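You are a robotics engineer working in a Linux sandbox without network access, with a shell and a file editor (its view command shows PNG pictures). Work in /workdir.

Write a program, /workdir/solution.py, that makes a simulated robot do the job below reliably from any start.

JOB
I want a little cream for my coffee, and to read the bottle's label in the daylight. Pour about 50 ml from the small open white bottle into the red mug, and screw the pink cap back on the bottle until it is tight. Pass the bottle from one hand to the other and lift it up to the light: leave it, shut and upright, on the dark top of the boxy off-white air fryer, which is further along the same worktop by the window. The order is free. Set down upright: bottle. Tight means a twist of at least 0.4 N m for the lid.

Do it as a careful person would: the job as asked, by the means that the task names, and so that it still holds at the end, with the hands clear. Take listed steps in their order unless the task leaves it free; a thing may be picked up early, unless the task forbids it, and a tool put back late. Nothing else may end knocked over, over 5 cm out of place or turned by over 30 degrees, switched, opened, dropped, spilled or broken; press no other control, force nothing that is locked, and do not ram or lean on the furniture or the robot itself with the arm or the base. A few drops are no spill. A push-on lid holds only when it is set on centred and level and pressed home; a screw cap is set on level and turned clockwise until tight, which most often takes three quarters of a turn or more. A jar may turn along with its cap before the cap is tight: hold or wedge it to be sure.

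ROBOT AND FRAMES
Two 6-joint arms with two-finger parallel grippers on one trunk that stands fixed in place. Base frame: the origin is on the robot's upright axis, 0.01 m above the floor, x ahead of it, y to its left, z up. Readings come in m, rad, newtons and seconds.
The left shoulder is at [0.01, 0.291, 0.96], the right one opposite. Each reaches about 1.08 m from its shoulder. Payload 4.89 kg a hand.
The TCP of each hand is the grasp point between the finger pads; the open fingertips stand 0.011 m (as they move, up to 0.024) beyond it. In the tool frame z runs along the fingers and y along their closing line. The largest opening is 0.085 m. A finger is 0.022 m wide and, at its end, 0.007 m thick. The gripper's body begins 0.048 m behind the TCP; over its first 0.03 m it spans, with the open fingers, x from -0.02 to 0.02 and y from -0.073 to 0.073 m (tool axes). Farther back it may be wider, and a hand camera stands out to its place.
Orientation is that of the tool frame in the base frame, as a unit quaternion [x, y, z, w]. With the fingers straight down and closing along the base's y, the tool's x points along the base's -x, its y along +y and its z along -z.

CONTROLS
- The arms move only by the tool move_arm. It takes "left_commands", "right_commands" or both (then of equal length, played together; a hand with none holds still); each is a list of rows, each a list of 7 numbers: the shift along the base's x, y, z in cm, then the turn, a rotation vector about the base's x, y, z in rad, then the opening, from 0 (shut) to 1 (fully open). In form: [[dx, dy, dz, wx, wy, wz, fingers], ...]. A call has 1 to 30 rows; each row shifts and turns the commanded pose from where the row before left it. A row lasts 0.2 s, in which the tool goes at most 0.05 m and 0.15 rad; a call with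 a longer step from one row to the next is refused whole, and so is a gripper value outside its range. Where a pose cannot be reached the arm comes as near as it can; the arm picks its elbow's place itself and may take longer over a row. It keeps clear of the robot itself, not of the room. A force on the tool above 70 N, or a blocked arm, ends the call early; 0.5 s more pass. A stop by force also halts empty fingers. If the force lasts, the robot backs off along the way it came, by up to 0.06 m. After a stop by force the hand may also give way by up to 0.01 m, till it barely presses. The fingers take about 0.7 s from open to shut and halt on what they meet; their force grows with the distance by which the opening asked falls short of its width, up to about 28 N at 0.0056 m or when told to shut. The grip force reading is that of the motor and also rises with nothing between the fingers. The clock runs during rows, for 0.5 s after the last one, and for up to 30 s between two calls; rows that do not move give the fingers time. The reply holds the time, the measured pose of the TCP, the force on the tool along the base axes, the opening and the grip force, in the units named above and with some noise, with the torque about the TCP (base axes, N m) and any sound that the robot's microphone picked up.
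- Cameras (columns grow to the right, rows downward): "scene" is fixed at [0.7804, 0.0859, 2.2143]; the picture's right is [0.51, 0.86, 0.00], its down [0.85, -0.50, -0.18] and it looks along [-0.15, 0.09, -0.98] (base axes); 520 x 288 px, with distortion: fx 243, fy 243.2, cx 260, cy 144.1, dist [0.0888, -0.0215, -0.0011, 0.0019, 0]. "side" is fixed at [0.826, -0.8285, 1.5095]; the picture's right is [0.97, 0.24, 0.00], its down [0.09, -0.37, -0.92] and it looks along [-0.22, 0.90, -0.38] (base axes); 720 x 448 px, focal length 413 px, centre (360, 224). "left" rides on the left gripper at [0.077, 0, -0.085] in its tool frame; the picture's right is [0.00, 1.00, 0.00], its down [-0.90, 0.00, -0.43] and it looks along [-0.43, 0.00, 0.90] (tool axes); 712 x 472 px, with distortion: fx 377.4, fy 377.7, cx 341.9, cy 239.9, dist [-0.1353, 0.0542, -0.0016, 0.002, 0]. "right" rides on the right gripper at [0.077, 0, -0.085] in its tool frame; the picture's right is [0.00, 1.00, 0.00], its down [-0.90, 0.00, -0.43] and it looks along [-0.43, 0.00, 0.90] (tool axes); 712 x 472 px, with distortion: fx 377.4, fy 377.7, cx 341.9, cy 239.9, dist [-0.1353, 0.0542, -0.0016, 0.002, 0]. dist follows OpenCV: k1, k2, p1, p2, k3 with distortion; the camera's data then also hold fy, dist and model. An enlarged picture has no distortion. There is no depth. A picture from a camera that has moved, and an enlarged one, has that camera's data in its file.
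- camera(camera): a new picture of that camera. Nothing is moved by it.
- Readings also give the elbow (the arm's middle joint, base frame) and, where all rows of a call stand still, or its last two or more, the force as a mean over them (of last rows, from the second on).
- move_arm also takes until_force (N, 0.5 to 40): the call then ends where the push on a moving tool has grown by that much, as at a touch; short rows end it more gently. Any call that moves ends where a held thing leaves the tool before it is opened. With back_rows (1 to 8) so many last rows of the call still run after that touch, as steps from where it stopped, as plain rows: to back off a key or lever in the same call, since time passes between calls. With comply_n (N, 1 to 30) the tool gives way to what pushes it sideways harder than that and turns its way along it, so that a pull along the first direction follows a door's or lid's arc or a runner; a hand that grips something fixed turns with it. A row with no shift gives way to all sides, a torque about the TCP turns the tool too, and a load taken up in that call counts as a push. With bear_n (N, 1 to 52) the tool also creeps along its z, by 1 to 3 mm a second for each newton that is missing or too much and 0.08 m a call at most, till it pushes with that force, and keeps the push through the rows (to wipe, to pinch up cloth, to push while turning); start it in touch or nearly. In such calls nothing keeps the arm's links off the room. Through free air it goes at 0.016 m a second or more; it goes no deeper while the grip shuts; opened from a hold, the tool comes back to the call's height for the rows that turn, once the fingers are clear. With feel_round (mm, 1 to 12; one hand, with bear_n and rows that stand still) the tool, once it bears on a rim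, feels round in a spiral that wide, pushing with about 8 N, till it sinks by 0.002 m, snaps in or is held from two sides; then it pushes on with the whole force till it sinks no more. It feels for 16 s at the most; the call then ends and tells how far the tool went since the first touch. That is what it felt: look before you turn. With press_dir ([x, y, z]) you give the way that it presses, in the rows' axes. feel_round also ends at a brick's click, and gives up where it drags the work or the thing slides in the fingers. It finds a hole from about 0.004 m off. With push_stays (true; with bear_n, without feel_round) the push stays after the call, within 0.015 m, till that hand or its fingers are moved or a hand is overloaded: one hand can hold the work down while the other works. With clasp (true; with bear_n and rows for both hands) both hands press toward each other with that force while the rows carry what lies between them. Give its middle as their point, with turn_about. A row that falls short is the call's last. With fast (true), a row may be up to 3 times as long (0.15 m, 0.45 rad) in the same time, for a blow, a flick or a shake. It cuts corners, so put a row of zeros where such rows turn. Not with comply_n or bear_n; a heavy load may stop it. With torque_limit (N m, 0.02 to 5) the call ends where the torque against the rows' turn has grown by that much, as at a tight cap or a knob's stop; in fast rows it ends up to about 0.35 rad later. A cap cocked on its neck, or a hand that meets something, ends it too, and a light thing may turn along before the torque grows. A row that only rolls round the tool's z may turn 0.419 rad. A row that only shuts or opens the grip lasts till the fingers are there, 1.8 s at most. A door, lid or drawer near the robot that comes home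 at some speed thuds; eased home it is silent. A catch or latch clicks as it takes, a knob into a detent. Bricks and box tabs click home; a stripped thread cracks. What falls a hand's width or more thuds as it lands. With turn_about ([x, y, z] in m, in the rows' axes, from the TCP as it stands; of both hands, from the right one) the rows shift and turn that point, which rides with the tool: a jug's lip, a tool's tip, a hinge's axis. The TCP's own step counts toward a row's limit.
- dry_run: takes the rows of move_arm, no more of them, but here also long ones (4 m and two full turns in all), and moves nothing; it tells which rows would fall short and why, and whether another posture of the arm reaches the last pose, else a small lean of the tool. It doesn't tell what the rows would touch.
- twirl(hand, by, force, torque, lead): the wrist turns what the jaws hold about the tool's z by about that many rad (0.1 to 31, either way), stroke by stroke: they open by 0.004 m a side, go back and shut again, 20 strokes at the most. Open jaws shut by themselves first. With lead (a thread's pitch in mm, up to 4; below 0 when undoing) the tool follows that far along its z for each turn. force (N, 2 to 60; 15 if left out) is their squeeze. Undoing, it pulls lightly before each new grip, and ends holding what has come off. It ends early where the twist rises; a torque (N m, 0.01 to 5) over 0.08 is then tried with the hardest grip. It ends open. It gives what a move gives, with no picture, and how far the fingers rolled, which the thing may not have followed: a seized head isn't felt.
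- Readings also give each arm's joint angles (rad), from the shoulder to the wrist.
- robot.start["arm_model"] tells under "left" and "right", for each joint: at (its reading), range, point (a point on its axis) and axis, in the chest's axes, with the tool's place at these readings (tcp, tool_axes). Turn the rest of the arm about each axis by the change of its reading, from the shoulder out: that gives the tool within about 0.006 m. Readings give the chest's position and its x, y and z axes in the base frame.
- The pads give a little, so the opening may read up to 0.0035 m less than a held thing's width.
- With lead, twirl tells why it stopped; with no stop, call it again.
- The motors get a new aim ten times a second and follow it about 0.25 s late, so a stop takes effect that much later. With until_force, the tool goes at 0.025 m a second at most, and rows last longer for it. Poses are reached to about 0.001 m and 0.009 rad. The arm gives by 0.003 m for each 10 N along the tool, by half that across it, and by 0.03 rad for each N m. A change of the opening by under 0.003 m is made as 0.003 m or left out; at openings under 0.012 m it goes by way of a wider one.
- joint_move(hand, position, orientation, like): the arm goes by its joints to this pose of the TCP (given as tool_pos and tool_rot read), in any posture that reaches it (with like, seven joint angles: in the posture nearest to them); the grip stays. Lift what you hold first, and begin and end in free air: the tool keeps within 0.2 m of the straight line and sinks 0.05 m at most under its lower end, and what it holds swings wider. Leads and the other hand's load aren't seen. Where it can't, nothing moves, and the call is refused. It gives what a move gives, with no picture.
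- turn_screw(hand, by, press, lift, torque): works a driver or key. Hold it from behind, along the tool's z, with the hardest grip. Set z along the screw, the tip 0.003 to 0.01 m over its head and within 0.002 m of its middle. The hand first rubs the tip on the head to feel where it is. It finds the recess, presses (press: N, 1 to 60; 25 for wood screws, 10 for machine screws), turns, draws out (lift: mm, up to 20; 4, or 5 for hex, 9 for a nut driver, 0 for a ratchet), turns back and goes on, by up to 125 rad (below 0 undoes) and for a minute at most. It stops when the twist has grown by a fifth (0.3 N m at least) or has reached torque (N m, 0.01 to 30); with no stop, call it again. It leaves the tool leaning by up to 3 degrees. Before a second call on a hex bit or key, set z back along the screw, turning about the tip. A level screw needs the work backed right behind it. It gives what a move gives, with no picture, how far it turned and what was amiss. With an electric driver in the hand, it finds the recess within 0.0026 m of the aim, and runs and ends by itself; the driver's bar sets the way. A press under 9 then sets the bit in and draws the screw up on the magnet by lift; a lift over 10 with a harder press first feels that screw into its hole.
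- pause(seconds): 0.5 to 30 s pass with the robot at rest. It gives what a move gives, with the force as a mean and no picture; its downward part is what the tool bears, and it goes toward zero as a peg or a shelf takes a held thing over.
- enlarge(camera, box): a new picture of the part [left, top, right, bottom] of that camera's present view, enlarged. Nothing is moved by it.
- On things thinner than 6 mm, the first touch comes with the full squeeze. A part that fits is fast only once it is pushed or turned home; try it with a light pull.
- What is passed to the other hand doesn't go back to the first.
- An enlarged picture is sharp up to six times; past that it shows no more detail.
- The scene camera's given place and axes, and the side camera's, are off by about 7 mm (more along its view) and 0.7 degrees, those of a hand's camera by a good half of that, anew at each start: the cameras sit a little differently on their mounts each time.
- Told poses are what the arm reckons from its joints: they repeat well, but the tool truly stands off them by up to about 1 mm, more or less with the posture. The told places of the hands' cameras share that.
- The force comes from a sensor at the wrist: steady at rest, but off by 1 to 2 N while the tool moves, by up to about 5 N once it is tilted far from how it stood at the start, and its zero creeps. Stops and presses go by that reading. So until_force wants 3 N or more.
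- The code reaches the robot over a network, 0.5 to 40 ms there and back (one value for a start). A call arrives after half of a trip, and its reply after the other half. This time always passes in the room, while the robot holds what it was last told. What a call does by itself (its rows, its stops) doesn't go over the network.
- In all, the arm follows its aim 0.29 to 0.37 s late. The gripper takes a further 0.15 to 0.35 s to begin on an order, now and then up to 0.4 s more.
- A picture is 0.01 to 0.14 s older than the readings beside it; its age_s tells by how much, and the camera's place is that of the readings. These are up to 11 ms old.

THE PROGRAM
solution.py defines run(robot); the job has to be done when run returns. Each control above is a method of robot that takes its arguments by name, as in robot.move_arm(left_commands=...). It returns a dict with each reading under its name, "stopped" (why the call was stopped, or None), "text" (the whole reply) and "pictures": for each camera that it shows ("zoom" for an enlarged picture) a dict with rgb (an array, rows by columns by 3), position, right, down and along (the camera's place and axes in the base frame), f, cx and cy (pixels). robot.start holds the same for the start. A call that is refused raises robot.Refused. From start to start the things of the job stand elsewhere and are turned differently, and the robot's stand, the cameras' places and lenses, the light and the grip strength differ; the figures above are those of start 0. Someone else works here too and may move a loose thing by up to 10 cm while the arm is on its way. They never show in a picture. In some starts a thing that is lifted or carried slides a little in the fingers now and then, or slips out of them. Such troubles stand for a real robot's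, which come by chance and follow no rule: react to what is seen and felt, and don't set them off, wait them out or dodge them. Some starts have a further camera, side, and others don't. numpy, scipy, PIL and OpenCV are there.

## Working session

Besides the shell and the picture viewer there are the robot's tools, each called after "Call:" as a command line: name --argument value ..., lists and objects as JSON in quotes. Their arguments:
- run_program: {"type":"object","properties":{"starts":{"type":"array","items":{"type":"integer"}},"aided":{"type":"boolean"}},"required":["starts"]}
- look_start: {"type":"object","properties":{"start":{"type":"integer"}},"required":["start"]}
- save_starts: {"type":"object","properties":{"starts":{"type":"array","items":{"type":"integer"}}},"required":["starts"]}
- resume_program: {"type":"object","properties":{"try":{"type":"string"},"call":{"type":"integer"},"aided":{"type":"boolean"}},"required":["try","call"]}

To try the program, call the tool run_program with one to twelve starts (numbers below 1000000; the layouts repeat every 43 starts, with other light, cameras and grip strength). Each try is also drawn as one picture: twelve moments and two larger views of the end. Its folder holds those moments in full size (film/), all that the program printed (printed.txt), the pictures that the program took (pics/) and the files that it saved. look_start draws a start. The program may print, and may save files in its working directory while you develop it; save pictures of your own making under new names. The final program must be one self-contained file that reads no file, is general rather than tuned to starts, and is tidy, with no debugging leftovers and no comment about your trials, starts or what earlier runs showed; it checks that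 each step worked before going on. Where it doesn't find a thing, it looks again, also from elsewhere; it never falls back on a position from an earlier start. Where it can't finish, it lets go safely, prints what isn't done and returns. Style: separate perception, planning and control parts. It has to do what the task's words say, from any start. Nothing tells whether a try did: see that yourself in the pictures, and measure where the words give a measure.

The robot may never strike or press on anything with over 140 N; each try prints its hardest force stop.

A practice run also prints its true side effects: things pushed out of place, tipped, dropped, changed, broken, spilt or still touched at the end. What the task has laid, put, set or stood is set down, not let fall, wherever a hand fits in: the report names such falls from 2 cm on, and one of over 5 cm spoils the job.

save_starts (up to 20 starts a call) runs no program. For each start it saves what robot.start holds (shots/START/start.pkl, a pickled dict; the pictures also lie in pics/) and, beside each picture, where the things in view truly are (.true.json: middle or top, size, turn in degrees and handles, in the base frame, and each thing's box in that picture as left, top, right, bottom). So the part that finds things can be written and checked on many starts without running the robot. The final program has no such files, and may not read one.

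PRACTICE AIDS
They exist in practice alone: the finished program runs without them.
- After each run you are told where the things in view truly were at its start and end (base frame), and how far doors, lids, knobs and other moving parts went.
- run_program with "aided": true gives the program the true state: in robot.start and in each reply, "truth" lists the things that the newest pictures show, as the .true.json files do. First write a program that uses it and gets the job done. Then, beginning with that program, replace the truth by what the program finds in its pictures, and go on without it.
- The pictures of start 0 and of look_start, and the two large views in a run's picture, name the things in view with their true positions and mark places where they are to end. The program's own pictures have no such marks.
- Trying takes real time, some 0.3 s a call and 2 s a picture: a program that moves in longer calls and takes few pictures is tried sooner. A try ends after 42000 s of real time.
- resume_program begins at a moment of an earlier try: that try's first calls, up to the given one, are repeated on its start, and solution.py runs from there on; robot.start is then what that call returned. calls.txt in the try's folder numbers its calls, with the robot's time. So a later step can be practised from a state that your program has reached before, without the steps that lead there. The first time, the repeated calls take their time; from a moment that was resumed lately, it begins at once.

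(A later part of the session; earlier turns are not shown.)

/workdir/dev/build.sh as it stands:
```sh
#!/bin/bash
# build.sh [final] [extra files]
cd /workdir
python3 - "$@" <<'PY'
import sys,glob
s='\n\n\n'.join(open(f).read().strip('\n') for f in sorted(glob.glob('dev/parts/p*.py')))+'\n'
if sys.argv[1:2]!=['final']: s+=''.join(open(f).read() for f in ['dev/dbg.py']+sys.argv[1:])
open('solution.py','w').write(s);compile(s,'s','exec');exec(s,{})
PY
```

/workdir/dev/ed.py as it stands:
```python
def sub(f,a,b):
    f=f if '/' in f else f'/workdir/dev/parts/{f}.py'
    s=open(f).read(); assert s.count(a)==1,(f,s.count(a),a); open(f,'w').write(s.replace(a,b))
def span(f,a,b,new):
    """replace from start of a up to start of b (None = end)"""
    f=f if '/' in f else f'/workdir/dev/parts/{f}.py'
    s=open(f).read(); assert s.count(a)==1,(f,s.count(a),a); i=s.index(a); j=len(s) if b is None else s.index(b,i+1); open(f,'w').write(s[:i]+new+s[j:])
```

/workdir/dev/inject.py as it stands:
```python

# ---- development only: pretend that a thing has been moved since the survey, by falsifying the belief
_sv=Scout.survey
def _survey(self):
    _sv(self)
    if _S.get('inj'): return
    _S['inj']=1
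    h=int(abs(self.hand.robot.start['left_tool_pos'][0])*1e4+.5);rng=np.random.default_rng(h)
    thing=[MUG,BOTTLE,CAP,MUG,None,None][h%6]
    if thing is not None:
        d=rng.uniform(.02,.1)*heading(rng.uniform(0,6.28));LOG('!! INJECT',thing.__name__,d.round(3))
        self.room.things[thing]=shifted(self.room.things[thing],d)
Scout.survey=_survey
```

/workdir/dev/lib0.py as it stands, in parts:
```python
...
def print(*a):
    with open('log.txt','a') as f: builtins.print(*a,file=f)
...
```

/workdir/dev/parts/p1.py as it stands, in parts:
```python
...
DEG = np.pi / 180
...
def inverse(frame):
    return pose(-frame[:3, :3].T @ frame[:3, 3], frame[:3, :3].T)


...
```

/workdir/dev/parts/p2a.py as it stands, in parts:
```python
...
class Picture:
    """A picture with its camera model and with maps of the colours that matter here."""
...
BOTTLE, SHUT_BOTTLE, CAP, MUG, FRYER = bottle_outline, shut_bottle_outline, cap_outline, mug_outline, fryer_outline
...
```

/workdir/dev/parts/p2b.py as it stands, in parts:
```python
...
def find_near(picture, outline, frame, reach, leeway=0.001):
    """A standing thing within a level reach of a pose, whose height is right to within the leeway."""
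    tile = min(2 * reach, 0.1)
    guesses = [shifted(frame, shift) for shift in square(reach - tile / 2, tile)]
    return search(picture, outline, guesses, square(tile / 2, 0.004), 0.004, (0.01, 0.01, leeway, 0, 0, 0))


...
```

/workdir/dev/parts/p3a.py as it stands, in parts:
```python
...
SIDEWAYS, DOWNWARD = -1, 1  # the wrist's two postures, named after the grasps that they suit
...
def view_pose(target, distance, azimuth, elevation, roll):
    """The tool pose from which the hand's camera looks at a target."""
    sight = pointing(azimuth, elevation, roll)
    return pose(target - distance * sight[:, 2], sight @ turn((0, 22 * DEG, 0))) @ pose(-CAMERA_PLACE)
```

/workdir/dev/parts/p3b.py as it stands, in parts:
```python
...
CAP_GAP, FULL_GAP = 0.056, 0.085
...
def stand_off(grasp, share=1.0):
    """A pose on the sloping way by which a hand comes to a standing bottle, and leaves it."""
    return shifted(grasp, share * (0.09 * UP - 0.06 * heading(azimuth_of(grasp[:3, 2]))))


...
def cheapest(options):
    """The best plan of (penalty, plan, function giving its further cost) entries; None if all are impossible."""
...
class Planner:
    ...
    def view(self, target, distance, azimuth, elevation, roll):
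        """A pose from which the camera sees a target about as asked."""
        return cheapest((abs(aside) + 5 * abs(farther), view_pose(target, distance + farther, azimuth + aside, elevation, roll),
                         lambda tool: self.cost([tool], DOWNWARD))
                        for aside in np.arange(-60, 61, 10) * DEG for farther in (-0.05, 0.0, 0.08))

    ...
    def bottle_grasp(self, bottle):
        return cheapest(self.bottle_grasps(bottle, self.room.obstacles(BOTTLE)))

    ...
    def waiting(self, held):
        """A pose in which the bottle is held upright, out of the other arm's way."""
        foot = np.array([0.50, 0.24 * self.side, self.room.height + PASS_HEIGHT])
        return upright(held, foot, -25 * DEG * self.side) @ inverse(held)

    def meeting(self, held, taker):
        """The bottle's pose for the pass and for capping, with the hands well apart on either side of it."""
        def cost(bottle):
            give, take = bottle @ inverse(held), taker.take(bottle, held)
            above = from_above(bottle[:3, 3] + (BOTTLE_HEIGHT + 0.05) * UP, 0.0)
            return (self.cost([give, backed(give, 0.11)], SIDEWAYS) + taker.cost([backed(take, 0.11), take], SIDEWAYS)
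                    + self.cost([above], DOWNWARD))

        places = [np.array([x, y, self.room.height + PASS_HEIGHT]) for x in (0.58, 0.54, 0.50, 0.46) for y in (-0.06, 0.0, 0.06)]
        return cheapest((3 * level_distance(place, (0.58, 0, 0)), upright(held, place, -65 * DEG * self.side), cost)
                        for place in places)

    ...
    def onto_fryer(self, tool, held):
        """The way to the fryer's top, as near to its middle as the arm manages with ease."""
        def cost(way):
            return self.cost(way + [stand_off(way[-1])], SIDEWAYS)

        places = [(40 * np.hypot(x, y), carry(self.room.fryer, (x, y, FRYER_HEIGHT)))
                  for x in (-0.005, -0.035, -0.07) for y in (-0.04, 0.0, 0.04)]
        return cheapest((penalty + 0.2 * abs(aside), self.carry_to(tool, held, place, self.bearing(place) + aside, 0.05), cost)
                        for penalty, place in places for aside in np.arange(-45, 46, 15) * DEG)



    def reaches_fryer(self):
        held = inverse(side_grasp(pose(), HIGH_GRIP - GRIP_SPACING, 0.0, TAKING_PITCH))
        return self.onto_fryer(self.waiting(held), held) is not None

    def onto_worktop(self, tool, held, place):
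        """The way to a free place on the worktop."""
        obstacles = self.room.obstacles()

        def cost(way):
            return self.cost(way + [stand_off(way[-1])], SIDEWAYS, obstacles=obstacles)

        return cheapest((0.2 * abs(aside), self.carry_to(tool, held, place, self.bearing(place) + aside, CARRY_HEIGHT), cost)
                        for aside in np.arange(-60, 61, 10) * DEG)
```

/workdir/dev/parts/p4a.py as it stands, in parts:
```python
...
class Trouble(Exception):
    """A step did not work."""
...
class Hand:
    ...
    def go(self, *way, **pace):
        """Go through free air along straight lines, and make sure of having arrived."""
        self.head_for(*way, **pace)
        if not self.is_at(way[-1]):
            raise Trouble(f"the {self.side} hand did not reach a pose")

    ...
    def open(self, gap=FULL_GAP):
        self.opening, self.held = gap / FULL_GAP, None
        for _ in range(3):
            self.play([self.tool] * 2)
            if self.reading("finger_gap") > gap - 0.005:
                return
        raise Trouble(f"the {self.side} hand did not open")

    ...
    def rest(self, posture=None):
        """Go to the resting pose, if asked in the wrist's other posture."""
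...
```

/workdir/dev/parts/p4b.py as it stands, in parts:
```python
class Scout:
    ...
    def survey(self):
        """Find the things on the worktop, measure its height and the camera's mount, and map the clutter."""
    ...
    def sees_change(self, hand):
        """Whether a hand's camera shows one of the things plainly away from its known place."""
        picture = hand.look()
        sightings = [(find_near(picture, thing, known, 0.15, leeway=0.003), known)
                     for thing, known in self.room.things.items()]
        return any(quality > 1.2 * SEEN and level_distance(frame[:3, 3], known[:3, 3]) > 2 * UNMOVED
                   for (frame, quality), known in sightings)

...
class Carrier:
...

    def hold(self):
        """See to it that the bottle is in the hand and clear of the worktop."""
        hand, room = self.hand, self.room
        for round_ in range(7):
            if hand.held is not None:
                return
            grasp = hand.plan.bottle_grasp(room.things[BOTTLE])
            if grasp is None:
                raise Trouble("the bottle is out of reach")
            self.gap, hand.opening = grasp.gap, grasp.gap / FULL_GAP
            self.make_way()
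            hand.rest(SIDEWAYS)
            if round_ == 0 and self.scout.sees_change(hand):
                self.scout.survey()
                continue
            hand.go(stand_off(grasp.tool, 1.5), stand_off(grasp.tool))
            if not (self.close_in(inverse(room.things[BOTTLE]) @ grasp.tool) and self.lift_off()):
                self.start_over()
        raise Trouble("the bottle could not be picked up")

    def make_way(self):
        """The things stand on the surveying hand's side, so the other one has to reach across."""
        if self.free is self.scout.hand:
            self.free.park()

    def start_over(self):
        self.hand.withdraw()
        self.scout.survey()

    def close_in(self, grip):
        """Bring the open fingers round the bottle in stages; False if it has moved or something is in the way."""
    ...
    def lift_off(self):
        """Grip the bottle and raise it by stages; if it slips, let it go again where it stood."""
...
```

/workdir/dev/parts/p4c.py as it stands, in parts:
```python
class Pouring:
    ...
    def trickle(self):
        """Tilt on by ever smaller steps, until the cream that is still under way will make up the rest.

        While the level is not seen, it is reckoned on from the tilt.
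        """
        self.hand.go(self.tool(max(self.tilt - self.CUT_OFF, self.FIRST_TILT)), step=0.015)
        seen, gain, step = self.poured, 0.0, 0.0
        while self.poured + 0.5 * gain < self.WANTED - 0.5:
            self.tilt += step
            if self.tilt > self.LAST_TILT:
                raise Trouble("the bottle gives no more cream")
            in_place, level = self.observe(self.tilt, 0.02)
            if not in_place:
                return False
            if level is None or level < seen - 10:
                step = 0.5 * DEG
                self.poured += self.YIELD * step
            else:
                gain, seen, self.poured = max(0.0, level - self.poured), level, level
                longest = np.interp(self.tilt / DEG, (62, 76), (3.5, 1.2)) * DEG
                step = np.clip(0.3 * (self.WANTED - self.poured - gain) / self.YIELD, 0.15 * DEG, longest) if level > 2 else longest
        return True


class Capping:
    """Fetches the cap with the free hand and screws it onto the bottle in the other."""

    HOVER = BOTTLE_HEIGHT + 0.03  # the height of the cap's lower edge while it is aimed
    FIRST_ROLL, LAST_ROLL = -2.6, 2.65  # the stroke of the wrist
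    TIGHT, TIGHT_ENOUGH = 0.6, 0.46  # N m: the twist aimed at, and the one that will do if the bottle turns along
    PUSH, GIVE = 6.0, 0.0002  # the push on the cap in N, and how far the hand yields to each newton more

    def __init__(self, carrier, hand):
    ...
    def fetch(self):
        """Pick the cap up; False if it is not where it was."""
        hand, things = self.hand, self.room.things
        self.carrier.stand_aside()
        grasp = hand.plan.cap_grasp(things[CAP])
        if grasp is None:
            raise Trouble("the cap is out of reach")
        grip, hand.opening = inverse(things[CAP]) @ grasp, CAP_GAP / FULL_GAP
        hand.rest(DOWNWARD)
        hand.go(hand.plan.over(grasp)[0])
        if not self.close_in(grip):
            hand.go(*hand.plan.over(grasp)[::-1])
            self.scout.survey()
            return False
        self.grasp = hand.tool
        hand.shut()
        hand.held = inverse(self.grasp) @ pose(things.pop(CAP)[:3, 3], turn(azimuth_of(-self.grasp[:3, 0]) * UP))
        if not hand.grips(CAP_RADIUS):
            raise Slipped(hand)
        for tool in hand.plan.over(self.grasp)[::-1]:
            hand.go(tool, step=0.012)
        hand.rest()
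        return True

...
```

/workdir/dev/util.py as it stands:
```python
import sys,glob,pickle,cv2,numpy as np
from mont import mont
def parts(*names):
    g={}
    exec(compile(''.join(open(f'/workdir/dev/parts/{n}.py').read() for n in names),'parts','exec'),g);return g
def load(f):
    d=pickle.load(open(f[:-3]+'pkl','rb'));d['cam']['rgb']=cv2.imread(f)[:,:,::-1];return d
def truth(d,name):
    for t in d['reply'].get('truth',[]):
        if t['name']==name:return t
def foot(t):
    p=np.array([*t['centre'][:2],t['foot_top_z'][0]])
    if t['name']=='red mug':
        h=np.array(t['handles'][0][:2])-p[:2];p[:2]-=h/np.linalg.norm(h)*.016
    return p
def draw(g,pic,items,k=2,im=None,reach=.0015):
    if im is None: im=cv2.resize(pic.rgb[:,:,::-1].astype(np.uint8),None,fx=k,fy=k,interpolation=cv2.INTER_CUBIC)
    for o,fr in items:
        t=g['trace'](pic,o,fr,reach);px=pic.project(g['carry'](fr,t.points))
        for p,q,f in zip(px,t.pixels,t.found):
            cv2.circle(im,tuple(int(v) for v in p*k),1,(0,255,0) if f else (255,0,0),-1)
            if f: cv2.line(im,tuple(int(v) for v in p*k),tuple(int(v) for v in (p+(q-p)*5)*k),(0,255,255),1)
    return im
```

```bash
cd /workdir/dev; python3 - <<'E'
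from ed import *
span('p4b','    def hold(self)','    def make_way','''    def hold(self):
        """See to it that the bottle is in the hand and clear of the worktop."""
        hand, room = self.hand, self.room
        if hand.held is not None:
            return
        hand.rest(SIDEWAYS)
        if self.scout.sees_change(hand):
            self.scout.survey()
        for _ in range(6):
            grasp = hand.plan.bottle_grasp(room.things[BOTTLE])
            if grasp is None:
                raise Trouble("the bottle is out of reach")
            self.gap, hand.opening = grasp.gap, grasp.gap / FULL_GAP
            self.make_way()
            hand.rest(SIDEWAYS)
            hand.go(stand_off(grasp.tool, 1.5), stand_off(grasp.tool))
            if self.close_in(inverse(room.things[BOTTLE]) @ grasp.tool) and self.lift_off():
                return
            self.start_over()
        raise Trouble("the bottle could not be picked up")

''')
span('p3b','        return cheapest((abs(aside) + 5 * abs(farther)','                         lambda tool','''        return cheapest((abs(aside) + 5 * abs(farther),
                         view_pose(target, distance + farther, azimuth + aside, elevation, roll),
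''')
sub('p3b','PASS_HEIGHT]) for x in (0.58,','PASS_HEIGHT])\n                  for x in (0.58,')
sub('p3b','(penalty + 0.2 * abs(aside), self.carry_to','(penalty + 0.2 * abs(aside),\n                         self.carry_to')
sub('p3b','((0.2 * abs(aside), self.carry_to','((0.2 * abs(aside),\n                         self.carry_to')
sub('p3b','\n\n\n\n    def reaches_fryer','\n\n    def reaches_fryer')
span('p4c','                longest = np.interp','class Capping','''                step = self.next_step(gain)
        return True

    def next_step(self, gain):
        """The steps are long while nothing runs, and shrink with the amount that is still missing."""
        longest = np.interp(self.tilt / DEG, (62, 76), (3.5, 1.2)) * DEG
        if self.poured < 3:
            return longest
        return np.clip(0.3 * (self.WANTED - self.poured - gain) / self.YIELD, 0.15 * DEG, longest)


''')
sub('p4c','''"""Pick the cap up; False if it is not where it was."""''','''"""Pick the cap up; False if the worktop had to be surveyed anew instead."""''')
E
cd ..; awk 'length>120{print FILENAME":"FNR": "$0}' dev/parts/*.py; dev/build.sh dev/inject.py; python3 dev/t_unwrap2.py 20; python3 - <<'E'
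import pickle
for k,v in pickle.load(open('/tmp/U.pk','rb')).items(): print(k[-3:],*['N' if o['ga'] is None else round(o['ga']) for o in v])
import sys;sys.path.insert(0,'dev')
from util import *;import time
globals().update(parts('p1','p2a','p2b'))
f=sorted(glob.glob('runs/020_start501/x*right.png'))[2];d=load(f);p=Picture(d['cam']);d2=load(sorted(glob.glob('runs/020_start501/x*right.png'))[4])
t=time.process_time()
for o,n in (BOTTLE,'bottle'),(CAP,'cap'),(MUG,'mug'): print(find_near(p,o,d2['room'][n],.15,leeway=.003).quality)
print(time.process_time()-t)
E
```

```text
10
479 0 0 0 0 0 0 0 0 0 N N 19 25 35 38 42 43 44 49 49 49 49
490 0 0 0 0 0 0 0 0 0 N 12 18 30 34 43 47 50 53 53 53
493 0 0 0 0 0 0 0 0 0 0 12 24 35 38 44 48 52 52 51
494 0 0 0 0 0 0 0 0 0 22 11 27 33 44 46 46 49 N 53 54 54
495 0 0 0 0 0 0 0 0 0 0 13 20 37 40 41 46 52 54 54 53
496 1 1 1 1 1 0 0 0 1 N 16 24 36 38 45 46 49 50 55 59 59 59
498 2 2 2 2 2 2 1 1 0 0 17 22 38 37 38 38 42 46 49 55 55 57
500 2 2 2 2 2 2 2 2 3 N 19 24 37 42 46 49 50 N 51 52 52 N N 55 N N
501 0 0 0 0 0 0 0 0 0 21 13 27 35 38 43 48 52 55 57 58 57
502 0 1 0 0 0 0 1 1 1 0 15 24 36 37 41 46 50 50 50
0.6838235294117647
0.9629629629629629
0.7863247863247863
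0.1645719830000001
```

Call:
run_program --starts '[497,498,499,500,504,505,506,507,508,509]' --aided true

```text
start 497: the program ran to its end; ended at 328 s after 219 calls; force stops 0; side effects: none; picture: runs/021_start497/film.png
truly, at the start (base frame, m): cream bottle middle [0.859, -0.088, 0.982], turned -100.0 degrees; red mug middle [0.776, -0.195, 0.949], turned 92.0 degrees; air fryer middle [0.86, 0.377, 1.053], turned -86.0 degrees
truly, at the end (base frame, m): cream bottle middle [0.845, 0.38, 1.282], turned 46.0 degrees; red mug middle [0.776, -0.195, 0.949], turned 92.0 degrees; air fryer middle [0.86, 0.377, 1.053], turned -86.0 degrees; air fryer timer dial middle [0.716, 0.31, 1.139], turned to 0.0 degrees (shut 0.0, open 270.0); air fryer temperature dial middle [0.709, 0.426, 1.139], turned to 0.0 degrees (shut 0.0, open 270.0); air fryer basket middle [0.773, 0.371, 0.99], slid to 0.0 (shut 0.0, open 0.195); sugar bowl middle [0.723, 0.088, 0.928], turned 4.0 degrees; lid middle [0.845, 0.38, 1.357], turned -46.0 degrees
truly, parts that move: air fryer timer dial turns from 0 (shut) to 270 (open) degrees: 0 at the start, 0 to 0 on the way, 0 at the end; air fryer temperature dial turns from 0 (shut) to 270 (open) degrees: 0 at the start, 0 to 0 on the way, 0 at the end; can crusher ram slides from 0 (shut) to 100 (open) mm: 0 at the start, 0 to 0 on the way, 0 at the end; air fryer basket slides from 0 (shut) to 195 (open) mm: 0 at the start, 0 to 0 on the way, 0 at the end; can crusher lever turns from 0 (shut) to 125 (open) degrees: 0 at the start, 0 to 0 on the way, 0 at the end; food box cupboard right door turns from 0 (shut) to 95 (open) degrees: 0 at the start, 0 to 0 on the way, 0 at the end; sandwich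 press switch turns from -7 (shut) to 7 (open) degrees: -7 at the start, -7 to -7 on the way, -7 at the end; sandwich press plate turns from 0 (shut) to 100 (open) degrees: -0 at the start, -0 to -0 on the way, -0 at the end
Done: about 46 ml are in the mug, and the shut bottle stands on the air fryer.

start 498: the program ran to its end; ended at 274 s after 191 calls; force stops 0; side effects: none; picture: runs/021_start498/film.png
truly, at the start (base frame, m): cream bottle middle [0.84, -0.031, 0.973], turned 107.0 degrees; red mug middle [0.707, -0.189, 0.94], turned 158.0 degrees; air fryer middle [0.806, 0.375, 1.044], turned -86.0 degrees; air fryer timer dial middle [0.663, 0.306, 1.13], turned to 0.0 degrees (shut 0.0, open 270.0)
truly, at the end (base frame, m): cream bottle middle [0.801, 0.375, 1.273], turned -146.0 degrees; red mug middle [0.707, -0.189, 0.94], turned 158.0 degrees; air fryer middle [0.806, 0.375, 1.044], turned -86.0 degrees; air fryer timer dial middle [0.663, 0.306, 1.13], turned to 0.0 degrees (shut 0.0, open 270.0); air fryer temperature dial middle [0.655, 0.421, 1.13], turned to 0.0 degrees (shut 0.0, open 270.0); air fryer basket middle [0.72, 0.368, 0.981], slid to 0.0 (shut 0.0, open 0.195); lid middle [0.801, 0.375, 1.348], turned -48.0 degrees; sugar bowl middle [0.673, 0.084, 0.919], turned 4.0 degrees
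truly, parts that move: air fryer timer dial turns from 0 (shut) to 270 (open) degrees: 0 at the start, 0 to 0 on the way, 0 at the end; air fryer temperature dial turns from 0 (shut) to 270 (open) degrees: 0 at the start, 0 to 0 on the way, 0 at the end; air fryer basket slides from 0 (shut) to 195 (open) mm: 0 at the start, 0 to 0 on the way, 0 at the end; can crusher ram slides from 0 (shut) to 100 (open) mm: 0 at the start, 0 to 0 on the way, 0 at the end; can crusher lever turns from 0 (shut) to 125 (open) degrees: 0 at the start, 0 to 0 on the way, 0 at the end; sandwich press switch turns from -7 (shut) to 7 (open) degrees: -7 at the start, -7 to -7 on the way, -7 at the end; food box cupboard right door turns from 0 (shut) to 95 (open) degrees: 0 at the start, 0 to 0 on the way, 0 at the end; breakfast cupboard left door turns from 0 (shut) to 95 (open) degrees: 0 at the start, 0 to 0 on the way, 0 at the end
Done: about 50 ml are in the mug, and the shut bottle stands on the air fryer.

start 499: the program ran to its end; ended at 287 s after 192 calls; force stops 0; side effects: none; picture: runs/021_start499/film.png
truly, at the start (base frame, m): cream bottle middle [0.883, -0.163, 0.972], turned -23.0 degrees; red mug middle [0.762, -0.254, 0.939], turned -104.0 degrees; air fryer middle [0.865, 0.316, 1.043], turned -88.0 degrees
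truly, at the end (base frame, m): cream bottle middle [0.852, 0.309, 1.272], turned 127.0 degrees; red mug middle [0.762, -0.254, 0.939], turned -104.0 degrees; air fryer middle [0.865, 0.316, 1.043], turned -88.0 degrees; air fryer timer dial middle [0.72, 0.254, 1.129], turned to 0.0 degrees (shut 0.0, open 270.0); air fryer temperature dial middle [0.716, 0.37, 1.129], turned to 0.0 degrees (shut 0.0, open 270.0); air fryer basket middle [0.779, 0.314, 0.979], slid to 0.0 (shut 0.0, open 0.195); lid middle [0.852, 0.309, 1.346], turned -54.0 degrees; sugar bowl middle [0.719, 0.031, 0.918], turned 2.0 degrees
truly, parts that move: air fryer timer dial turns from 0 (shut) to 270 (open) degrees: 0 at the start, 0 to 0 on the way, 0 at the end; air fryer temperature dial turns from 0 (shut) to 270 (open) degrees: 0 at the start, 0 to 0 on the way, 0 at the end; can crusher ram slides from 0 (shut) to 100 (open) mm: 0 at the start, 0 to 0 on the way, 0 at the end; can crusher lever turns from 0 (shut) to 125 (open) degrees: 0 at the start, 0 to 0 on the way, 0 at the end; air fryer basket slides from 0 (shut) to 195 (open) mm: 0 at the start, 0 to 0 on the way, 0 at the end; sandwich press switch turns from -7 (shut) to 7 (open) degrees: -7 at the start, -7 to -7 on the way, -7 at the end; food box cupboard right door turns from 0 (shut) to 95 (open) degrees: 0 at the start, 0 to 0 on the way, 0 at the end; breakfast cupboard left door turns from 0 (shut) to 95 (open) degrees: 0 at the start, 0 to 0 on the way, 0 at the end
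Done: about 50 ml are in the mug, and the shut bottle stands on the air fryer.

start 500: the program ran to its end; ended at 253 s after 178 calls; force stops 0; side effects: none; picture: runs/021_start500/film.png
truly, at the start (base frame, m): cream bottle middle [0.891, -0.146, 0.98], turned 135.0 degrees; red mug middle [0.927, -0.306, 0.947], turned -21.0 degrees; air fryer middle [0.867, 0.338, 1.051], turned -86.0 degrees
truly, at the end (base frame, m): cream bottle middle [0.866, 0.333, 1.28], turned -108.0 degrees; red mug middle [0.927, -0.306, 0.947], turned -21.0 degrees; air fryer middle [0.867, 0.338, 1.051], turned -86.0 degrees; air fryer timer dial middle [0.724, 0.27, 1.137], turned to 0.0 degrees (shut 0.0, open 270.0); air fryer temperature dial middle [0.715, 0.385, 1.137], turned to 0.0 degrees (shut 0.0, open 270.0); air fryer basket middle [0.78, 0.332, 0.987], slid to 0.0 (shut 0.0, open 0.195); lid middle [0.866, 0.333, 1.354], turned -45.0 degrees
truly, parts that move: air fryer timer dial turns from 0 (shut) to 270 (open) degrees: 0 at the start, 0 to 0 on the way, 0 at the end; air fryer temperature dial turns from 0 (shut) to 270 (open) degrees: 0 at the start, 0 to 0 on the way, 0 at the end; can crusher ram slides from 0 (shut) to 100 (open) mm: 0 at the start, 0 to 0 on the way, 0 at the end; can crusher lever turns from 0 (shut) to 125 (open) degrees: 0 at the start, 0 to 0 on the way, 0 at the end; air fryer basket slides from 0 (shut) to 195 (open) mm: 0 at the start, 0 to 0 on the way, 0 at the end; sandwich press switch turns from -7 (shut) to 7 (open) degrees: -7 at the start, -7 to -7 on the way, -7 at the end; food box cupboard right door turns from 0 (shut) to 95 (open) degrees: 0 at the start, 0 to 0 on the way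, 0 at the end; breakfast cupboard left door turns from 0 (shut) to 95 (open) degrees: 0 at the start, 0 to 0 on the way, 0 at the end
Done: about 50 ml are in the mug, and the shut bottle stands on the air fryer.

start 504: the program ran to its end; ended at 530 s after 395 calls; force stops 0; side effects: none; picture: runs/021_start504/film.png
truly, at the start (base frame, m): cream bottle middle [0.9, -0.041, 0.969], turned 71.0 degrees; red mug middle [0.927, -0.203, 0.936], turned 169.0 degrees; air fryer middle [0.891, 0.366, 1.04], turned -88.0 degrees
truly, at the end (base frame, m): cream bottle middle [0.901, -0.042, 0.969], turned 164.0 degrees; red mug middle [0.927, -0.203, 0.936], turned 169.0 degrees; air fryer middle [0.891, 0.366, 1.04], turned -88.0 degrees; air fryer timer dial middle [0.746, 0.301, 1.126], turned to 0.0 degrees (shut 0.0, open 270.0); air fryer temperature dial middle [0.741, 0.417, 1.126], turned to 0.0 degrees (shut 0.0, open 270.0); air fryer basket middle [0.804, 0.362, 0.977], slid to 0.0 (shut 0.0, open 0.195); sugar bowl middle [0.748, 0.079, 0.915], turned 2.0 degrees
truly, parts that move: air fryer timer dial turns from 0 (shut) to 270 (open) degrees: 0 at the start, 0 to 0 on the way, 0 at the end; air fryer temperature dial turns from 0 (shut) to 270 (open) degrees: 0 at the start, 0 to 0 on the way, 0 at the end; can crusher ram slides from 0 (shut) to 100 (open) mm: 0 at the start, 0 to 0 on the way, 0 at the end; air fryer basket slides from 0 (shut) to 195 (open) mm: 0 at the start, 0 to 0 on the way, 0 at the end; can crusher lever turns from 0 (shut) to 125 (open) degrees: 0 at the start, 0 to 0 on the way, 0 at the end; food box cupboard right door turns from 0 (shut) to 95 (open) degrees: 0 at the start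, 0 to 0 on the way, 0 at the end
Stopped because the cap is no longer on the neck. Not done: screwing the cap on, standing the bottle on the air fryer.

start 505: the program ran to its end; ended at 280 s after 192 calls; force stops 0; side effects: none; picture: runs/021_start505/film.png
truly, at the start (base frame, m): cream bottle middle [0.795, -0.172, 0.98], turned -175.0 degrees; red mug middle [0.679, -0.268, 0.947], turned -5.0 degrees; air fryer middle [0.872, 0.294, 1.051], turned -93.0 degrees
truly, at the end (base frame, m): cream bottle middle [0.867, 0.292, 1.28], turned -23.0 degrees; red mug middle [0.679, -0.268, 0.947], turned -5.0 degrees; air fryer middle [0.872, 0.294, 1.051], turned -93.0 degrees; air fryer timer dial middle [0.722, 0.245, 1.137], turned to 0.0 degrees (shut 0.0, open 270.0); air fryer temperature dial middle [0.728, 0.361, 1.137], turned to 0.0 degrees (shut 0.0, open 270.0); air fryer basket middle [0.786, 0.299, 0.988], slid to 0.0 (shut 0.0, open 0.195); lid middle [0.867, 0.292, 1.355], turned -57.0 degrees; sugar bowl middle [0.701, 0.024, 0.926], turned -3.0 degrees
truly, parts that move: air fryer timer dial turns from 0 (shut) to 270 (open) degrees: 0 at the start, 0 to 0 on the way, 0 at the end; air fryer temperature dial turns from 0 (shut) to 270 (open) degrees: 0 at the start, 0 to 0 on the way, 0 at the end; can crusher ram slides from 0 (shut) to 100 (open) mm: 0 at the start, 0 to 0 on the way, 0 at the end; air fryer basket slides from 0 (shut) to 195 (open) mm: 0 at the start, 0 to 0 on the way, 0 at the end; can crusher lever turns from 0 (shut) to 125 (open) degrees: 0 at the start, 0 to 0 on the way, 0 at the end; sandwich press switch turns from -7 (shut) to 7 (open) degrees: -7 at the start, -7 to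 -7 on the way, -7 at the end; food box cupboard right door turns from 0 (shut) to 95 (open) degrees: 0 at the start, 0 to 0 on the way, 0 at the end; breakfast cupboard left door turns from 0 (shut) to 95 (open) degrees: 0 at the start, 0 to 0 on the way, 0 at the end
Done: about 48 ml are in the mug, and the shut bottle stands on the air fryer.

start 506: the program ran to its end; ended at 412 s after 268 calls; force stops 0; side effects: none; picture: runs/021_start506/film.png
truly, at the start (base frame, m): cream bottle middle [0.848, -0.055, 0.971], turned 47.0 degrees; red mug middle [0.897, -0.202, 0.939], turned -160.0 degrees; air fryer middle [0.83, 0.414, 1.043], turned -85.0 degrees
truly, at the end (base frame, m): cream bottle middle [0.821, 0.405, 1.272], turned 164.0 degrees; red mug middle [0.897, -0.202, 0.939], turned -160.0 degrees; air fryer middle [0.83, 0.414, 1.043], turned -85.0 degrees; air fryer timer dial middle [0.689, 0.343, 1.129], turned to 0.0 degrees (shut 0.0, open 270.0); air fryer temperature dial middle [0.678, 0.458, 1.129], turned to 0.0 degrees (shut 0.0, open 270.0); air fryer basket middle [0.744, 0.406, 0.979], slid to 0.0 (shut 0.0, open 0.195); sugar bowl middle [0.702, 0.121, 0.918], turned 5.0 degrees; lid middle [0.821, 0.405, 1.346], turned -59.0 degrees
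truly, parts that move: air fryer timer dial turns from 0 (shut) to 270 (open) degrees: 0 at the start, 0 to 0 on the way, 0 at the end; air fryer temperature dial turns from 0 (shut) to 270 (open) degrees: 0 at the start, 0 to 0 on the way, 0 at the end; can crusher ram slides from 0 (shut) to 100 (open) mm: 0 at the start, 0 to 0 on the way, 0 at the end; can crusher lever turns from 0 (shut) to 125 (open) degrees: 0 at the start, 0 to 0 on the way, 0 at the end; air fryer basket slides from 0 (shut) to 195 (open) mm: 0 at the start, 0 to 0 on the way, 0 at the end; small yellow food box lid turns from 0 (shut) to 115 (open) degrees: -0 at the start, -0 to -0 on the way, -0 at the end; food box cupboard right door turns from 0 (shut) to 95 (open) degrees: 0 at the start, 0 to 0 on the way, 0 at the end; breakfast cupboard left door turns from 0 (shut) to 95 (open) degrees: 0 at the start, 0 to 0 on the way, 0 at the end
Done: about 51 ml are in the mug, and the shut bottle stands on the air fryer.

start 507: the program ran to its end; ended at 275 s after 185 calls; force stops 0; side effects: none; picture: runs/021_start507/film.png
truly, at the start (base frame, m): cream bottle middle [0.828, -0.057, 0.986], turned -174.0 degrees; red mug middle [0.771, -0.194, 0.953], turned -89.0 degrees; air fryer middle [0.81, 0.377, 1.057], turned -80.0 degrees; air fryer timer dial middle [0.675, 0.294, 1.143], turned to 0.0 degrees (shut 0.0, open 270.0)
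truly, at the end (base frame, m): cream bottle middle [0.797, 0.374, 1.286], turned -50.0 degrees; red mug middle [0.771, -0.194, 0.953], turned -89.0 degrees; air fryer middle [0.81, 0.377, 1.057], turned -80.0 degrees; air fryer timer dial middle [0.675, 0.294, 1.143], turned to 0.0 degrees (shut 0.0, open 270.0); air fryer temperature dial middle [0.654, 0.409, 1.143], turned to 0.0 degrees (shut 0.0, open 270.0); air fryer basket middle [0.724, 0.362, 0.993], slid to 0.0 (shut 0.0, open 0.195); lid middle [0.797, 0.374, 1.36], turned -46.0 degrees; sugar bowl middle [0.702, 0.111, 0.932], turned 5.0 degrees
truly, parts that move: air fryer timer dial turns from 0 (shut) to 270 (open) degrees: 0 at the start, 0 to 0 on the way, 0 at the end; air fryer temperature dial turns from 0 (shut) to 270 (open) degrees: 0 at the start, 0 to 0 on the way, 0 at the end; air fryer basket slides from 0 (shut) to 195 (open) mm: 0 at the start, 0 to 0 on the way, 0 at the end; can crusher ram slides from 0 (shut) to 100 (open) mm: 0 at the start, 0 to 0 on the way, 0 at the end; can crusher lever turns from 0 (shut) to 125 (open) degrees: 0 at the start, 0 to 0 on the way, 0 at the end; food box cupboard right door turns from 0 (shut) to 95 (open) degrees: 0 at the start, 0 to 0 on the way, 0 at the end; breakfast cupboard left door turns from 0 (shut) to 95 (open) degrees: 0 at the start, 0 to 0 on the way, 0 at the end; sandwich press switch turns from -7 (shut) to 7 (open) degrees: -7 at the start, -7 to -7 on the way, -7 at the end
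Done: about 51 ml are in the mug, and the shut bottle stands on the air fryer.

start 508: the program ran to its end; ended at 265 s after 191 calls; force stops 0; side effects: none; picture: runs/021_start508/film.png
truly, at the start (base frame, m): cream bottle middle [0.854, -0.183, 0.97], turned -8.0 degrees; red mug middle [0.858, -0.33, 0.937], turned 44.0 degrees; air fryer middle [0.909, 0.293, 1.041], turned -92.0 degrees
truly, at the end (base frame, m): cream bottle middle [0.891, 0.287, 1.27], turned 154.0 degrees; red mug middle [0.858, -0.33, 0.937], turned 44.0 degrees; air fryer middle [0.909, 0.293, 1.041], turned -92.0 degrees; air fryer timer dial middle [0.76, 0.24, 1.127], turned to 0.0 degrees (shut 0.0, open 270.0); air fryer temperature dial middle [0.763, 0.356, 1.127], turned to 0.0 degrees (shut 0.0, open 270.0); air fryer basket middle [0.822, 0.296, 0.978], slid to 0.0 (shut 0.0, open 0.195)
truly, parts that move: air fryer timer dial turns from 0 (shut) to 270 (open) degrees: 0 at the start, 0 to 0 on the way, 0 at the end; air fryer temperature dial turns from 0 (shut) to 270 (open) degrees: 0 at the start, 0 to 0 on the way, 0 at the end; can crusher ram slides from 0 (shut) to 100 (open) mm: 0 at the start, 0 to 0 on the way, 0 at the end; air fryer basket slides from 0 (shut) to 195 (open) mm: 0 at the start, 0 to 0 on the way, 0 at the end; can crusher lever turns from 0 (shut) to 125 (open) degrees: 0 at the start, 0 to 0 on the way, 0 at the end; sandwich press switch turns from -7 (shut) to 7 (open) degrees: -7 at the start, -7 to -7 on the way, -7 at the end; food box cupboard right door turns from 0 (shut) to 95 (open) degrees: 0 at the start, 0 to 0 on the way, 0 at the end; breakfast cupboard left door turns from 0 (shut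) to 95 (open) degrees: 0 at the start, 0 to 0 on the way, 0 at the end
Done: about 51 ml are in the mug, and the shut bottle stands on the air fryer.

start 509: the program ran to its end; ended at 292 s after 190 calls; force stops 0; side effects: none; picture: runs/021_start509/film.png
truly, at the start (base frame, m): cream bottle middle [0.843, -0.097, 0.981], turned 46.0 degrees; red mug middle [0.747, -0.218, 0.948], turned 180.0 degrees; air fryer middle [0.855, 0.407, 1.052], turned -85.0 degrees
truly, at the end (base frame, m): cream bottle middle [0.854, 0.399, 1.281], turned -167.0 degrees; red mug middle [0.765, -0.263, 0.948], turned 164.0 degrees; air fryer middle [0.855, 0.407, 1.052], turned -85.0 degrees; air fryer timer dial middle [0.712, 0.337, 1.138], turned to 0.0 degrees (shut 0.0, open 270.0); air fryer temperature dial middle [0.703, 0.453, 1.138], turned to 0.0 degrees (shut 0.0, open 270.0); air fryer basket middle [0.768, 0.4, 0.989], slid to 0.0 (shut 0.0, open 0.195); sugar bowl middle [0.723, 0.115, 0.928], turned 5.0 degrees; lid middle [0.854, 0.399, 1.356], turned -45.0 degrees
truly, parts that move: air fryer timer dial turns from 0 (shut) to 270 (open) degrees: 0 at the start, 0 to 0 on the way, 0 at the end; air fryer temperature dial turns from 0 (shut) to 270 (open) degrees: 0 at the start, 0 to 0 on the way, 0 at the end; can crusher ram slides from 0 (shut) to 100 (open) mm: 0 at the start, 0 to 0 on the way, 0 at the end; can crusher lever turns from 0 (shut) to 125 (open) degrees: 0 at the start, 0 to 0 on the way, 0 at the end; air fryer basket slides from 0 (shut) to 195 (open) mm: 0 at the start, 0 to 0 on the way, 0 at the end; small yellow food box lid turns from 0 (shut) to 115 (open) degrees: -0 at the start, -0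 to -0 on the way, -0 at the end; food box cupboard right door turns from 0 (shut) to 95 (open) degrees: 0 at the start, 0 to 0 on the way, 0 at the end; breakfast cupboard left door turns from 0 (shut) to 95 (open) degrees: 0 at the start, 0 to 0 on the way, 0 at the end
Done: about 50 ml are in the mug, and the shut bottle stands on the air fryer.
```

```bash
cd /workdir; python3 dev/summ.py 021 | cut -c1-330 | head -50; grep -v " F \|OBS" runs/021_start509/log.txt | grep -n "red mug\|>>\|!!\|STOP\|touch" | cut -c1-120 | head -30
```

```text
== 021_start497 L24 79.6:- 80.1:6 81.3:13 82.4:22 83.2:34 83.3:40 83.5:41 83.8:47 69.8:47 69.8:46 69.8:46 | mugq 0.42 grip 79.4 79.4
   q fryer 0.89 bottle 0.60 cap 0.98 mug 0.60 neck 0.68 hcap 0.79 end 0.95 touch 18 3 26 4 twist 0.63@4.60
    [12] !! INJECT mug_outline [-0.038  0.09   0.   ] ; [39] >> put_back ; [42] lift_off -> False ; [42] >> start_over
== 021_start498 L25 80.8:17 81.4:28 81.8:33 82.3:38 82.5:41 82.7:44 82.9:48 68.9:49 68.9:52 68.9:48 | mugq 0.45 grip 77.7 77.8
   q fryer 0.94 bottle 0.80 cap 0.96 mug 0.83 neck 0.84 hcap 0.76 end 0.93 touch 19 5 25 4 twist 0.64@4.60
    [12] !! INJECT mug_outline [0.036 0.072 0.   ]
== 021_start499 L26 80.8:13 81.7:28 81.9:34 82.3:39 82.5:39 83.0:42 83.1:47 69.1:49 69.1:50 69.1:49 | mugq 0.41 grip 78.0 78.5
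   q fryer 0.94 bottle 0.79 cap 0.98 mug 0.82 neck 0.85 hcap 0.76 end 0.93 touch 19 5 26 4 twist 0.75@4.67
    [12] !! INJECT mug_outline [ 0.013 -0.095  0.   ]
== 021_start500 L27 79.6:- 80.1:7 81.3:18 82.1:26 82.7:35 82.9:42 83.1:44 83.2:48 69.2:50 69.2:50 69.2:50 | mugq 0.47 grip 78.6 78.8
   q fryer 0.97 bottle 0.79 cap 1.00 mug 0.56 neck 0.80 hcap 0.83 end 0.93 touch 17 6 23 4 twist 0.62@4.60
    [16] sees_change -> False
== 021_start504 L31 79.6:- 80.1:5 81.3:13 82.5:28 82.7:39 82.8:38 83.3:43 83.4:44 83.6:50 69.6:51 69.6:51 69.6:51 | mugq 0.41 grip 79.0 79.1
   q fryer 0.94 bottle 0.67 cap 0.98 mug 0.55 neck 0.75 hcap 0.40 end touch 16 6 15 5 15 5 16 5 15 5 20 5 24 3 twist
    [12] !! INJECT mug_outline [ 0.035 -0.01   0.   ] ; [16] sees_change -> False ; [158] >> grip_anew ; [159] TEXT heard: thud ; [165] >> grip_anew ; [172] >> grip_anew ; [179] >> grip_anew ; [186] >> grip_anew ; [193] >> grip_anew ; [200] >> grip_anew ; [207] >> grip_anew ; [217] >> grip_anew ; [224] >> grip_anew ; [231] >> gr
== 021_start505 L32 79.6:- 80.1:4 81.3:19 81.9:27 82.4:33 82.8:39 83.0:42 83.2:47 69.2:48 69.2:48 69.2:48 | mugq 0.51 grip 79.7 79.9
   q fryer 0.97 bottle 0.68 cap 0.98 mug 0.91 neck 0.77 hcap 0.87 end 0.89 touch 19 5 25 5 twist 0.7@4.67
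    [12] !! INJECT mug_outline [0.017 0.048 0.   ]
== 021_start506 L33 79.6:- 80.1:7 81.3:22 81.8:28 82.4:35 82.7:39 83.0:44 83.1:46 83.3:48 83.4:49 69.4:51 69.4:51 69.4:52 | mugq 0.39 grip 80.0 79.9
   q fryer 0.92 bottle 0.64 cap 0.98 mug 0.47 neck 0.84 hcap 0.75 end 0.91 touch 20 5 25 4 twist 0.72@4.95
    [12] !! INJECT bottle_outline [ 0.033 -0.045  0.   ] ; [41] >> put_back ; [44] lift_off -> False ; [44] >> start_over ; [71] >> put_back ; [74] lift_off -> False ; [74] >> start_over ; [239] >> grip_anew
== 021_start507 L34 80.8:11 81.9:25 82.3:32 82.7:35 83.1:42 83.3:47 69.3:50 69.3:51 69.3:51 | mugq 0.37 grip 78.5 78.2
   q fryer 0.92 bottle 0.73 cap 0.98 mug 0.66 neck 0.74 hcap 0.85 end 0.94 touch 18 6 25 4 twist 0.64@4.59
    [12] !! INJECT mug_outline [-0.089  0.037  0.   ]
== 021_start508 L35 80.8:10 81.9:22 82.5:35 82.6:36 83.1:42 83.2:44 83.4:46 83.5:52 69.5:51 69.5:52 69.5:51 | mugq 0.5 grip 78.8 79.2
   q fryer 0.97 bottle 0.72 cap 0.96 mug 0.05 neck 0.81 hcap 0.80 end 0.89 touch 10 14 5 26 4 twist 0.63@4.60
    [12] !! INJECT mug_outline [-0.021  0.078  0.   ] ; [16] sees_change -> False ; [35] >> seek_mug
== 021_start509 L36 77.2:4 78.4:15 79.3:25 79.9:34 80.1:42 80.3:44 80.4:47 80.6:48 66.6:50 66.6:51 66.6:50 | mugq 0.67 grip 78.6 78.6
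   q fryer 0.92 bottle 0.83 cap 1.00 mug 0.87 neck 0.74 hcap 0.85 end 0.85 touch 18 5 26 4 twist 0.63@4.60
    [12] !! INJECT bottle_outline [ 0.062 -0.026  0.   ] ; [147] >> grip_anew
1:[0|0.0] >> work
2:[1|2.1] >> locate_fryer
4:[3|3.6]    T red mug [0.747, -0.218, 0.948] 0
6:[4|6.0] >> survey
7:[6|7.7] >> survey_closely
11:[12|17.8] !! INJECT bottle_outline [ 0.062 -0.026  0.   ]
12:[15|29.6] >> sees_change
17:[16|29.6] >> survey
18:[21|41.0] >> survey_closely
21:[31|67.5] >> close_in
22:[31|67.5] >> confirm
29:[36|73.6] >> lift_off
39:[45|81.8] >> run
41:[47|86.0]    T red mug [0.748, -0.22, 0.948] 0
44:[47|86.0] >> dose
45:[47|86.0] >> trickle
46:[51|90.1] >> next_step
48:[54|93.4] >> next_step
50:[57|96.4] >> next_step
52:[60|99.4] >> next_step
54:[63|102.3] >> next_step
56:[66|105.1] >> next_step
58:[69|108.0] >> next_step
60:[72|110.8] >> next_step
62:[75|113.4] >> next_step
64:[78|116.1] >> next_step
66:[81|118.7] >> next_step
68:[84|121.3] >> next_step
70:[87|124.0] >> next_step
72:[90|126.6] >> next_step
```

```bash
cd /workdir; awk '/>> fetch/{p=1} p' runs/021_start504/log.txt | grep -v " F \|red mug\|>> present\|>> stand_aside" | cut -c1-130 | head -90
```

```text
[113|142.0] >> fetch
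[118|156.7] >> close_in
[118|156.7] >> confirm
[119|156.7]    T cream bottle [0.5, 0.24, 1.149] 0
[119|156.7] find_near cap -> q=1.00 [793.3, -49.1, 889.8] z[0.0, 0.0, 1.0]
[119|156.7] calibrate -> ([-0.0029, -0.0004, 0.0067, -0.0031, -0.0094, 0.0022], ([899.8, -41.7, 889.1] z[0.0, 0.0, 1.0], [793.5, -
[119|156.7] confirm cap -> True
[121|162.8] find_near cap -> q=1.00 [793.3, -49.1, 890.0] z[0.0, 0.0, 1.0]
[123|165.5] find_near cap -> q=0.98 [793.4, -49.4, 889.9] z[0.0, 0.0, 1.0]
[123|165.5] close_in -> True
[127|174.5] fetch -> True
[127|174.5] >> aim
[130|181.9]    T cream bottle [0.581, 0.001, 1.15] 0
[130|181.9]    T lid [0.58, 0.0, 1.313] 0
[130|181.9] find_held bottle -> q=0.78 [-40.8, 2.5, 10.8] z[0.969, -0.019, -0.245]
[133|184.9]    T cream bottle [0.581, 0.0, 1.148] 1
[133|184.9]    T lid [0.579, 0.001, 1.28] 0
[135|185.8]    T lid [0.579, 0.002, 1.28] 0
[137|188.9]    T lid [0.578, -0.001, 1.283] 0
[139|192.0]    T lid [0.582, -0.001, 1.283] 0
[139|192.0] find_neck -> (q=0.75 [581.9, -1.2, 1068.4] z[-0.019, 0.012, 1.0], [-0.0027, -0.001, 0.0065, -0.0034, -0.01, 0.0018])
[139|192.0] find_held_cap -> q=0.40 [-4.1, 0.2, 10.6] z[0.004, 0.001, -1.0]
[139|192.0] aim -> True
[139|192.0] >> screw_on
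[140|193.8] >> seat
[142|198.2]    touch stopped in row 16 
[143|200.0]    touch stopped in row 6 (
[145|204.8]    touch stopped in row 15 
[146|206.2]    touch stopped in row 5 (
[148|210.9]    touch stopped in row 15 
[149|212.6]    touch stopped in row 5 (
[151|217.4]    touch stopped in row 16 
[152|219.0]    touch stopped in row 5 (
[154|223.7]    touch stopped in row 15 
[155|225.2]    touch stopped in row 5 (
[157|231.0]    touch stopped in row 20 
[158|232.6]    touch stopped in row 5 (
[158|232.6] seat -> True
[158|232.6] >> tighten
[158|232.6] >> grip_anew
[159|234.2] TEXT heard: thud
[161|235.2]    T cream bottle [0.582, -0.002, 1.133] 1
[161|235.2] find_held shut_bottle -> q=0.55 [-39.0, 0.1, 12.5] z[0.964, -0.002, -0.264]
[165|240.3] >> grip_anew
[168|243.1] find_held shut_bottle -> q=0.54 [-39.1, -0.2, 12.4] z[0.965, -0.001, -0.264]
[172|248.2] >> grip_anew
[175|251.2] find_held shut_bottle -> q=0.54 [-39.0, -0.1, 12.7] z[0.964, -0.002, -0.266]
[179|256.3] >> grip_anew
[182|259.3] find_held shut_bottle -> q=0.54 [-39.0, -0.2, 12.6] z[0.964, -0.002, -0.266]
[186|265.0] >> grip_anew
[189|268.1] find_held shut_bottle -> q=0.56 [-39.3, -0.3, 12.6] z[0.964, -0.0, -0.265]
[193|273.2] >> grip_anew
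[196|276.2] find_held shut_bottle -> q=0.54 [-39.1, -0.1, 12.6] z[0.964, -0.001, -0.265]
[200|281.3] >> grip_anew
[203|284.3] find_held shut_bottle -> q=0.53 [-39.2, -0.2, 12.8] z[0.963, -0.002, -0.268]
[207|289.4] >> grip_anew
[210|292.2] find_held shut_bottle -> q=0.54 [-39.0, -0.2, 12.7] z[0.963, -0.001, -0.268]
[217|299.6] >> grip_anew
[220|303.3]    T cream bottle [0.582, -0.002, 1.133] 2
[220|303.3] find_held shut_bottle -> q=0.55 [-38.8, -0.3, 12.6] z[0.963, 0.001, -0.269]
[224|308.2] >> grip_anew
[227|311.0] find_held shut_bottle -> q=0.55 [-39.2, -0.2, 12.7] z[0.963, -0.002, -0.271]
[231|316.1] >> grip_anew
[234|318.9] find_held shut_bottle -> q=0.55 [-39.2, -0.3, 13.0] z[0.962, -0.002, -0.273]
[238|324.1] >> grip_anew
[241|326.9] find_held shut_bottle -> q=0.54 [-38.9, -0.3, 12.8] z[0.963, -0.001, -0.271]
[245|332.0] >> grip_anew
[248|335.0] find_held shut_bottle -> q=0.53 [-38.9, -0.3, 12.8] z[0.963, -0.001, -0.271]
[252|340.1] >> grip_anew
[255|343.1] find_held shut_bottle -> q=0.55 [-39.0, -0.2, 12.6] z[0.963, -0.001, -0.269]
[259|348.3] >> grip_anew
[262|351.1] find_held shut_bottle -> q=0.54 [-39.0, -0.2, 12.5] z[0.963, -0.001, -0.269]
[266|356.2] >> grip_anew
[269|359.0] find_held shut_bottle -> q=0.53 [-39.0, -0.1, 12.8] z[0.962, -0.0, -0.272]
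[273|364.7] >> grip_anew
[276|367.5] find_held shut_bottle -> q=0.55 [-39.2, -0.3, 12.9] z[0.962, -0.001, -0.272]
[280|373.2] >> grip_anew
[283|376.0] find_held shut_bottle -> q=0.55 [-39.0, -0.3, 12.8] z[0.962, 0.0, -0.273]
[287|381.2] >> grip_anew
[290|384.0] find_held shut_bottle -> q=0.53 [-39.1, -0.4, 12.8] z[0.961, -0.0, -0.276]
[294|389.1] >> grip_anew
[297|392.1] find_held shut_bottle -> q=0.56 [-38.9, -0.4, 12.8] z[0.961, 0.0, -0.276]
[301|397.8] >> grip_anew
[304|400.8]    T cream bottle [0.582, -0.001, 1.133] 2
[304|400.8] find_held shut_bottle -> q=0.53 [-39.2, -0.4, 13.1] z[0.96, -0.001, -0.28]
[308|406.0] >> grip_anew
[311|408.8]    T cream bottle [0.582, -0.002, 1.133] 2
[311|408.8] find_held shut_bottle -> q=0.55 [-38.8, -0.3, 13.0] z[0.96, -0.003, -0.28]
[315|413.9] >> grip_anew
[318|416.9]    T cream bottle [0.582, -0.001, 1.133] 2
```

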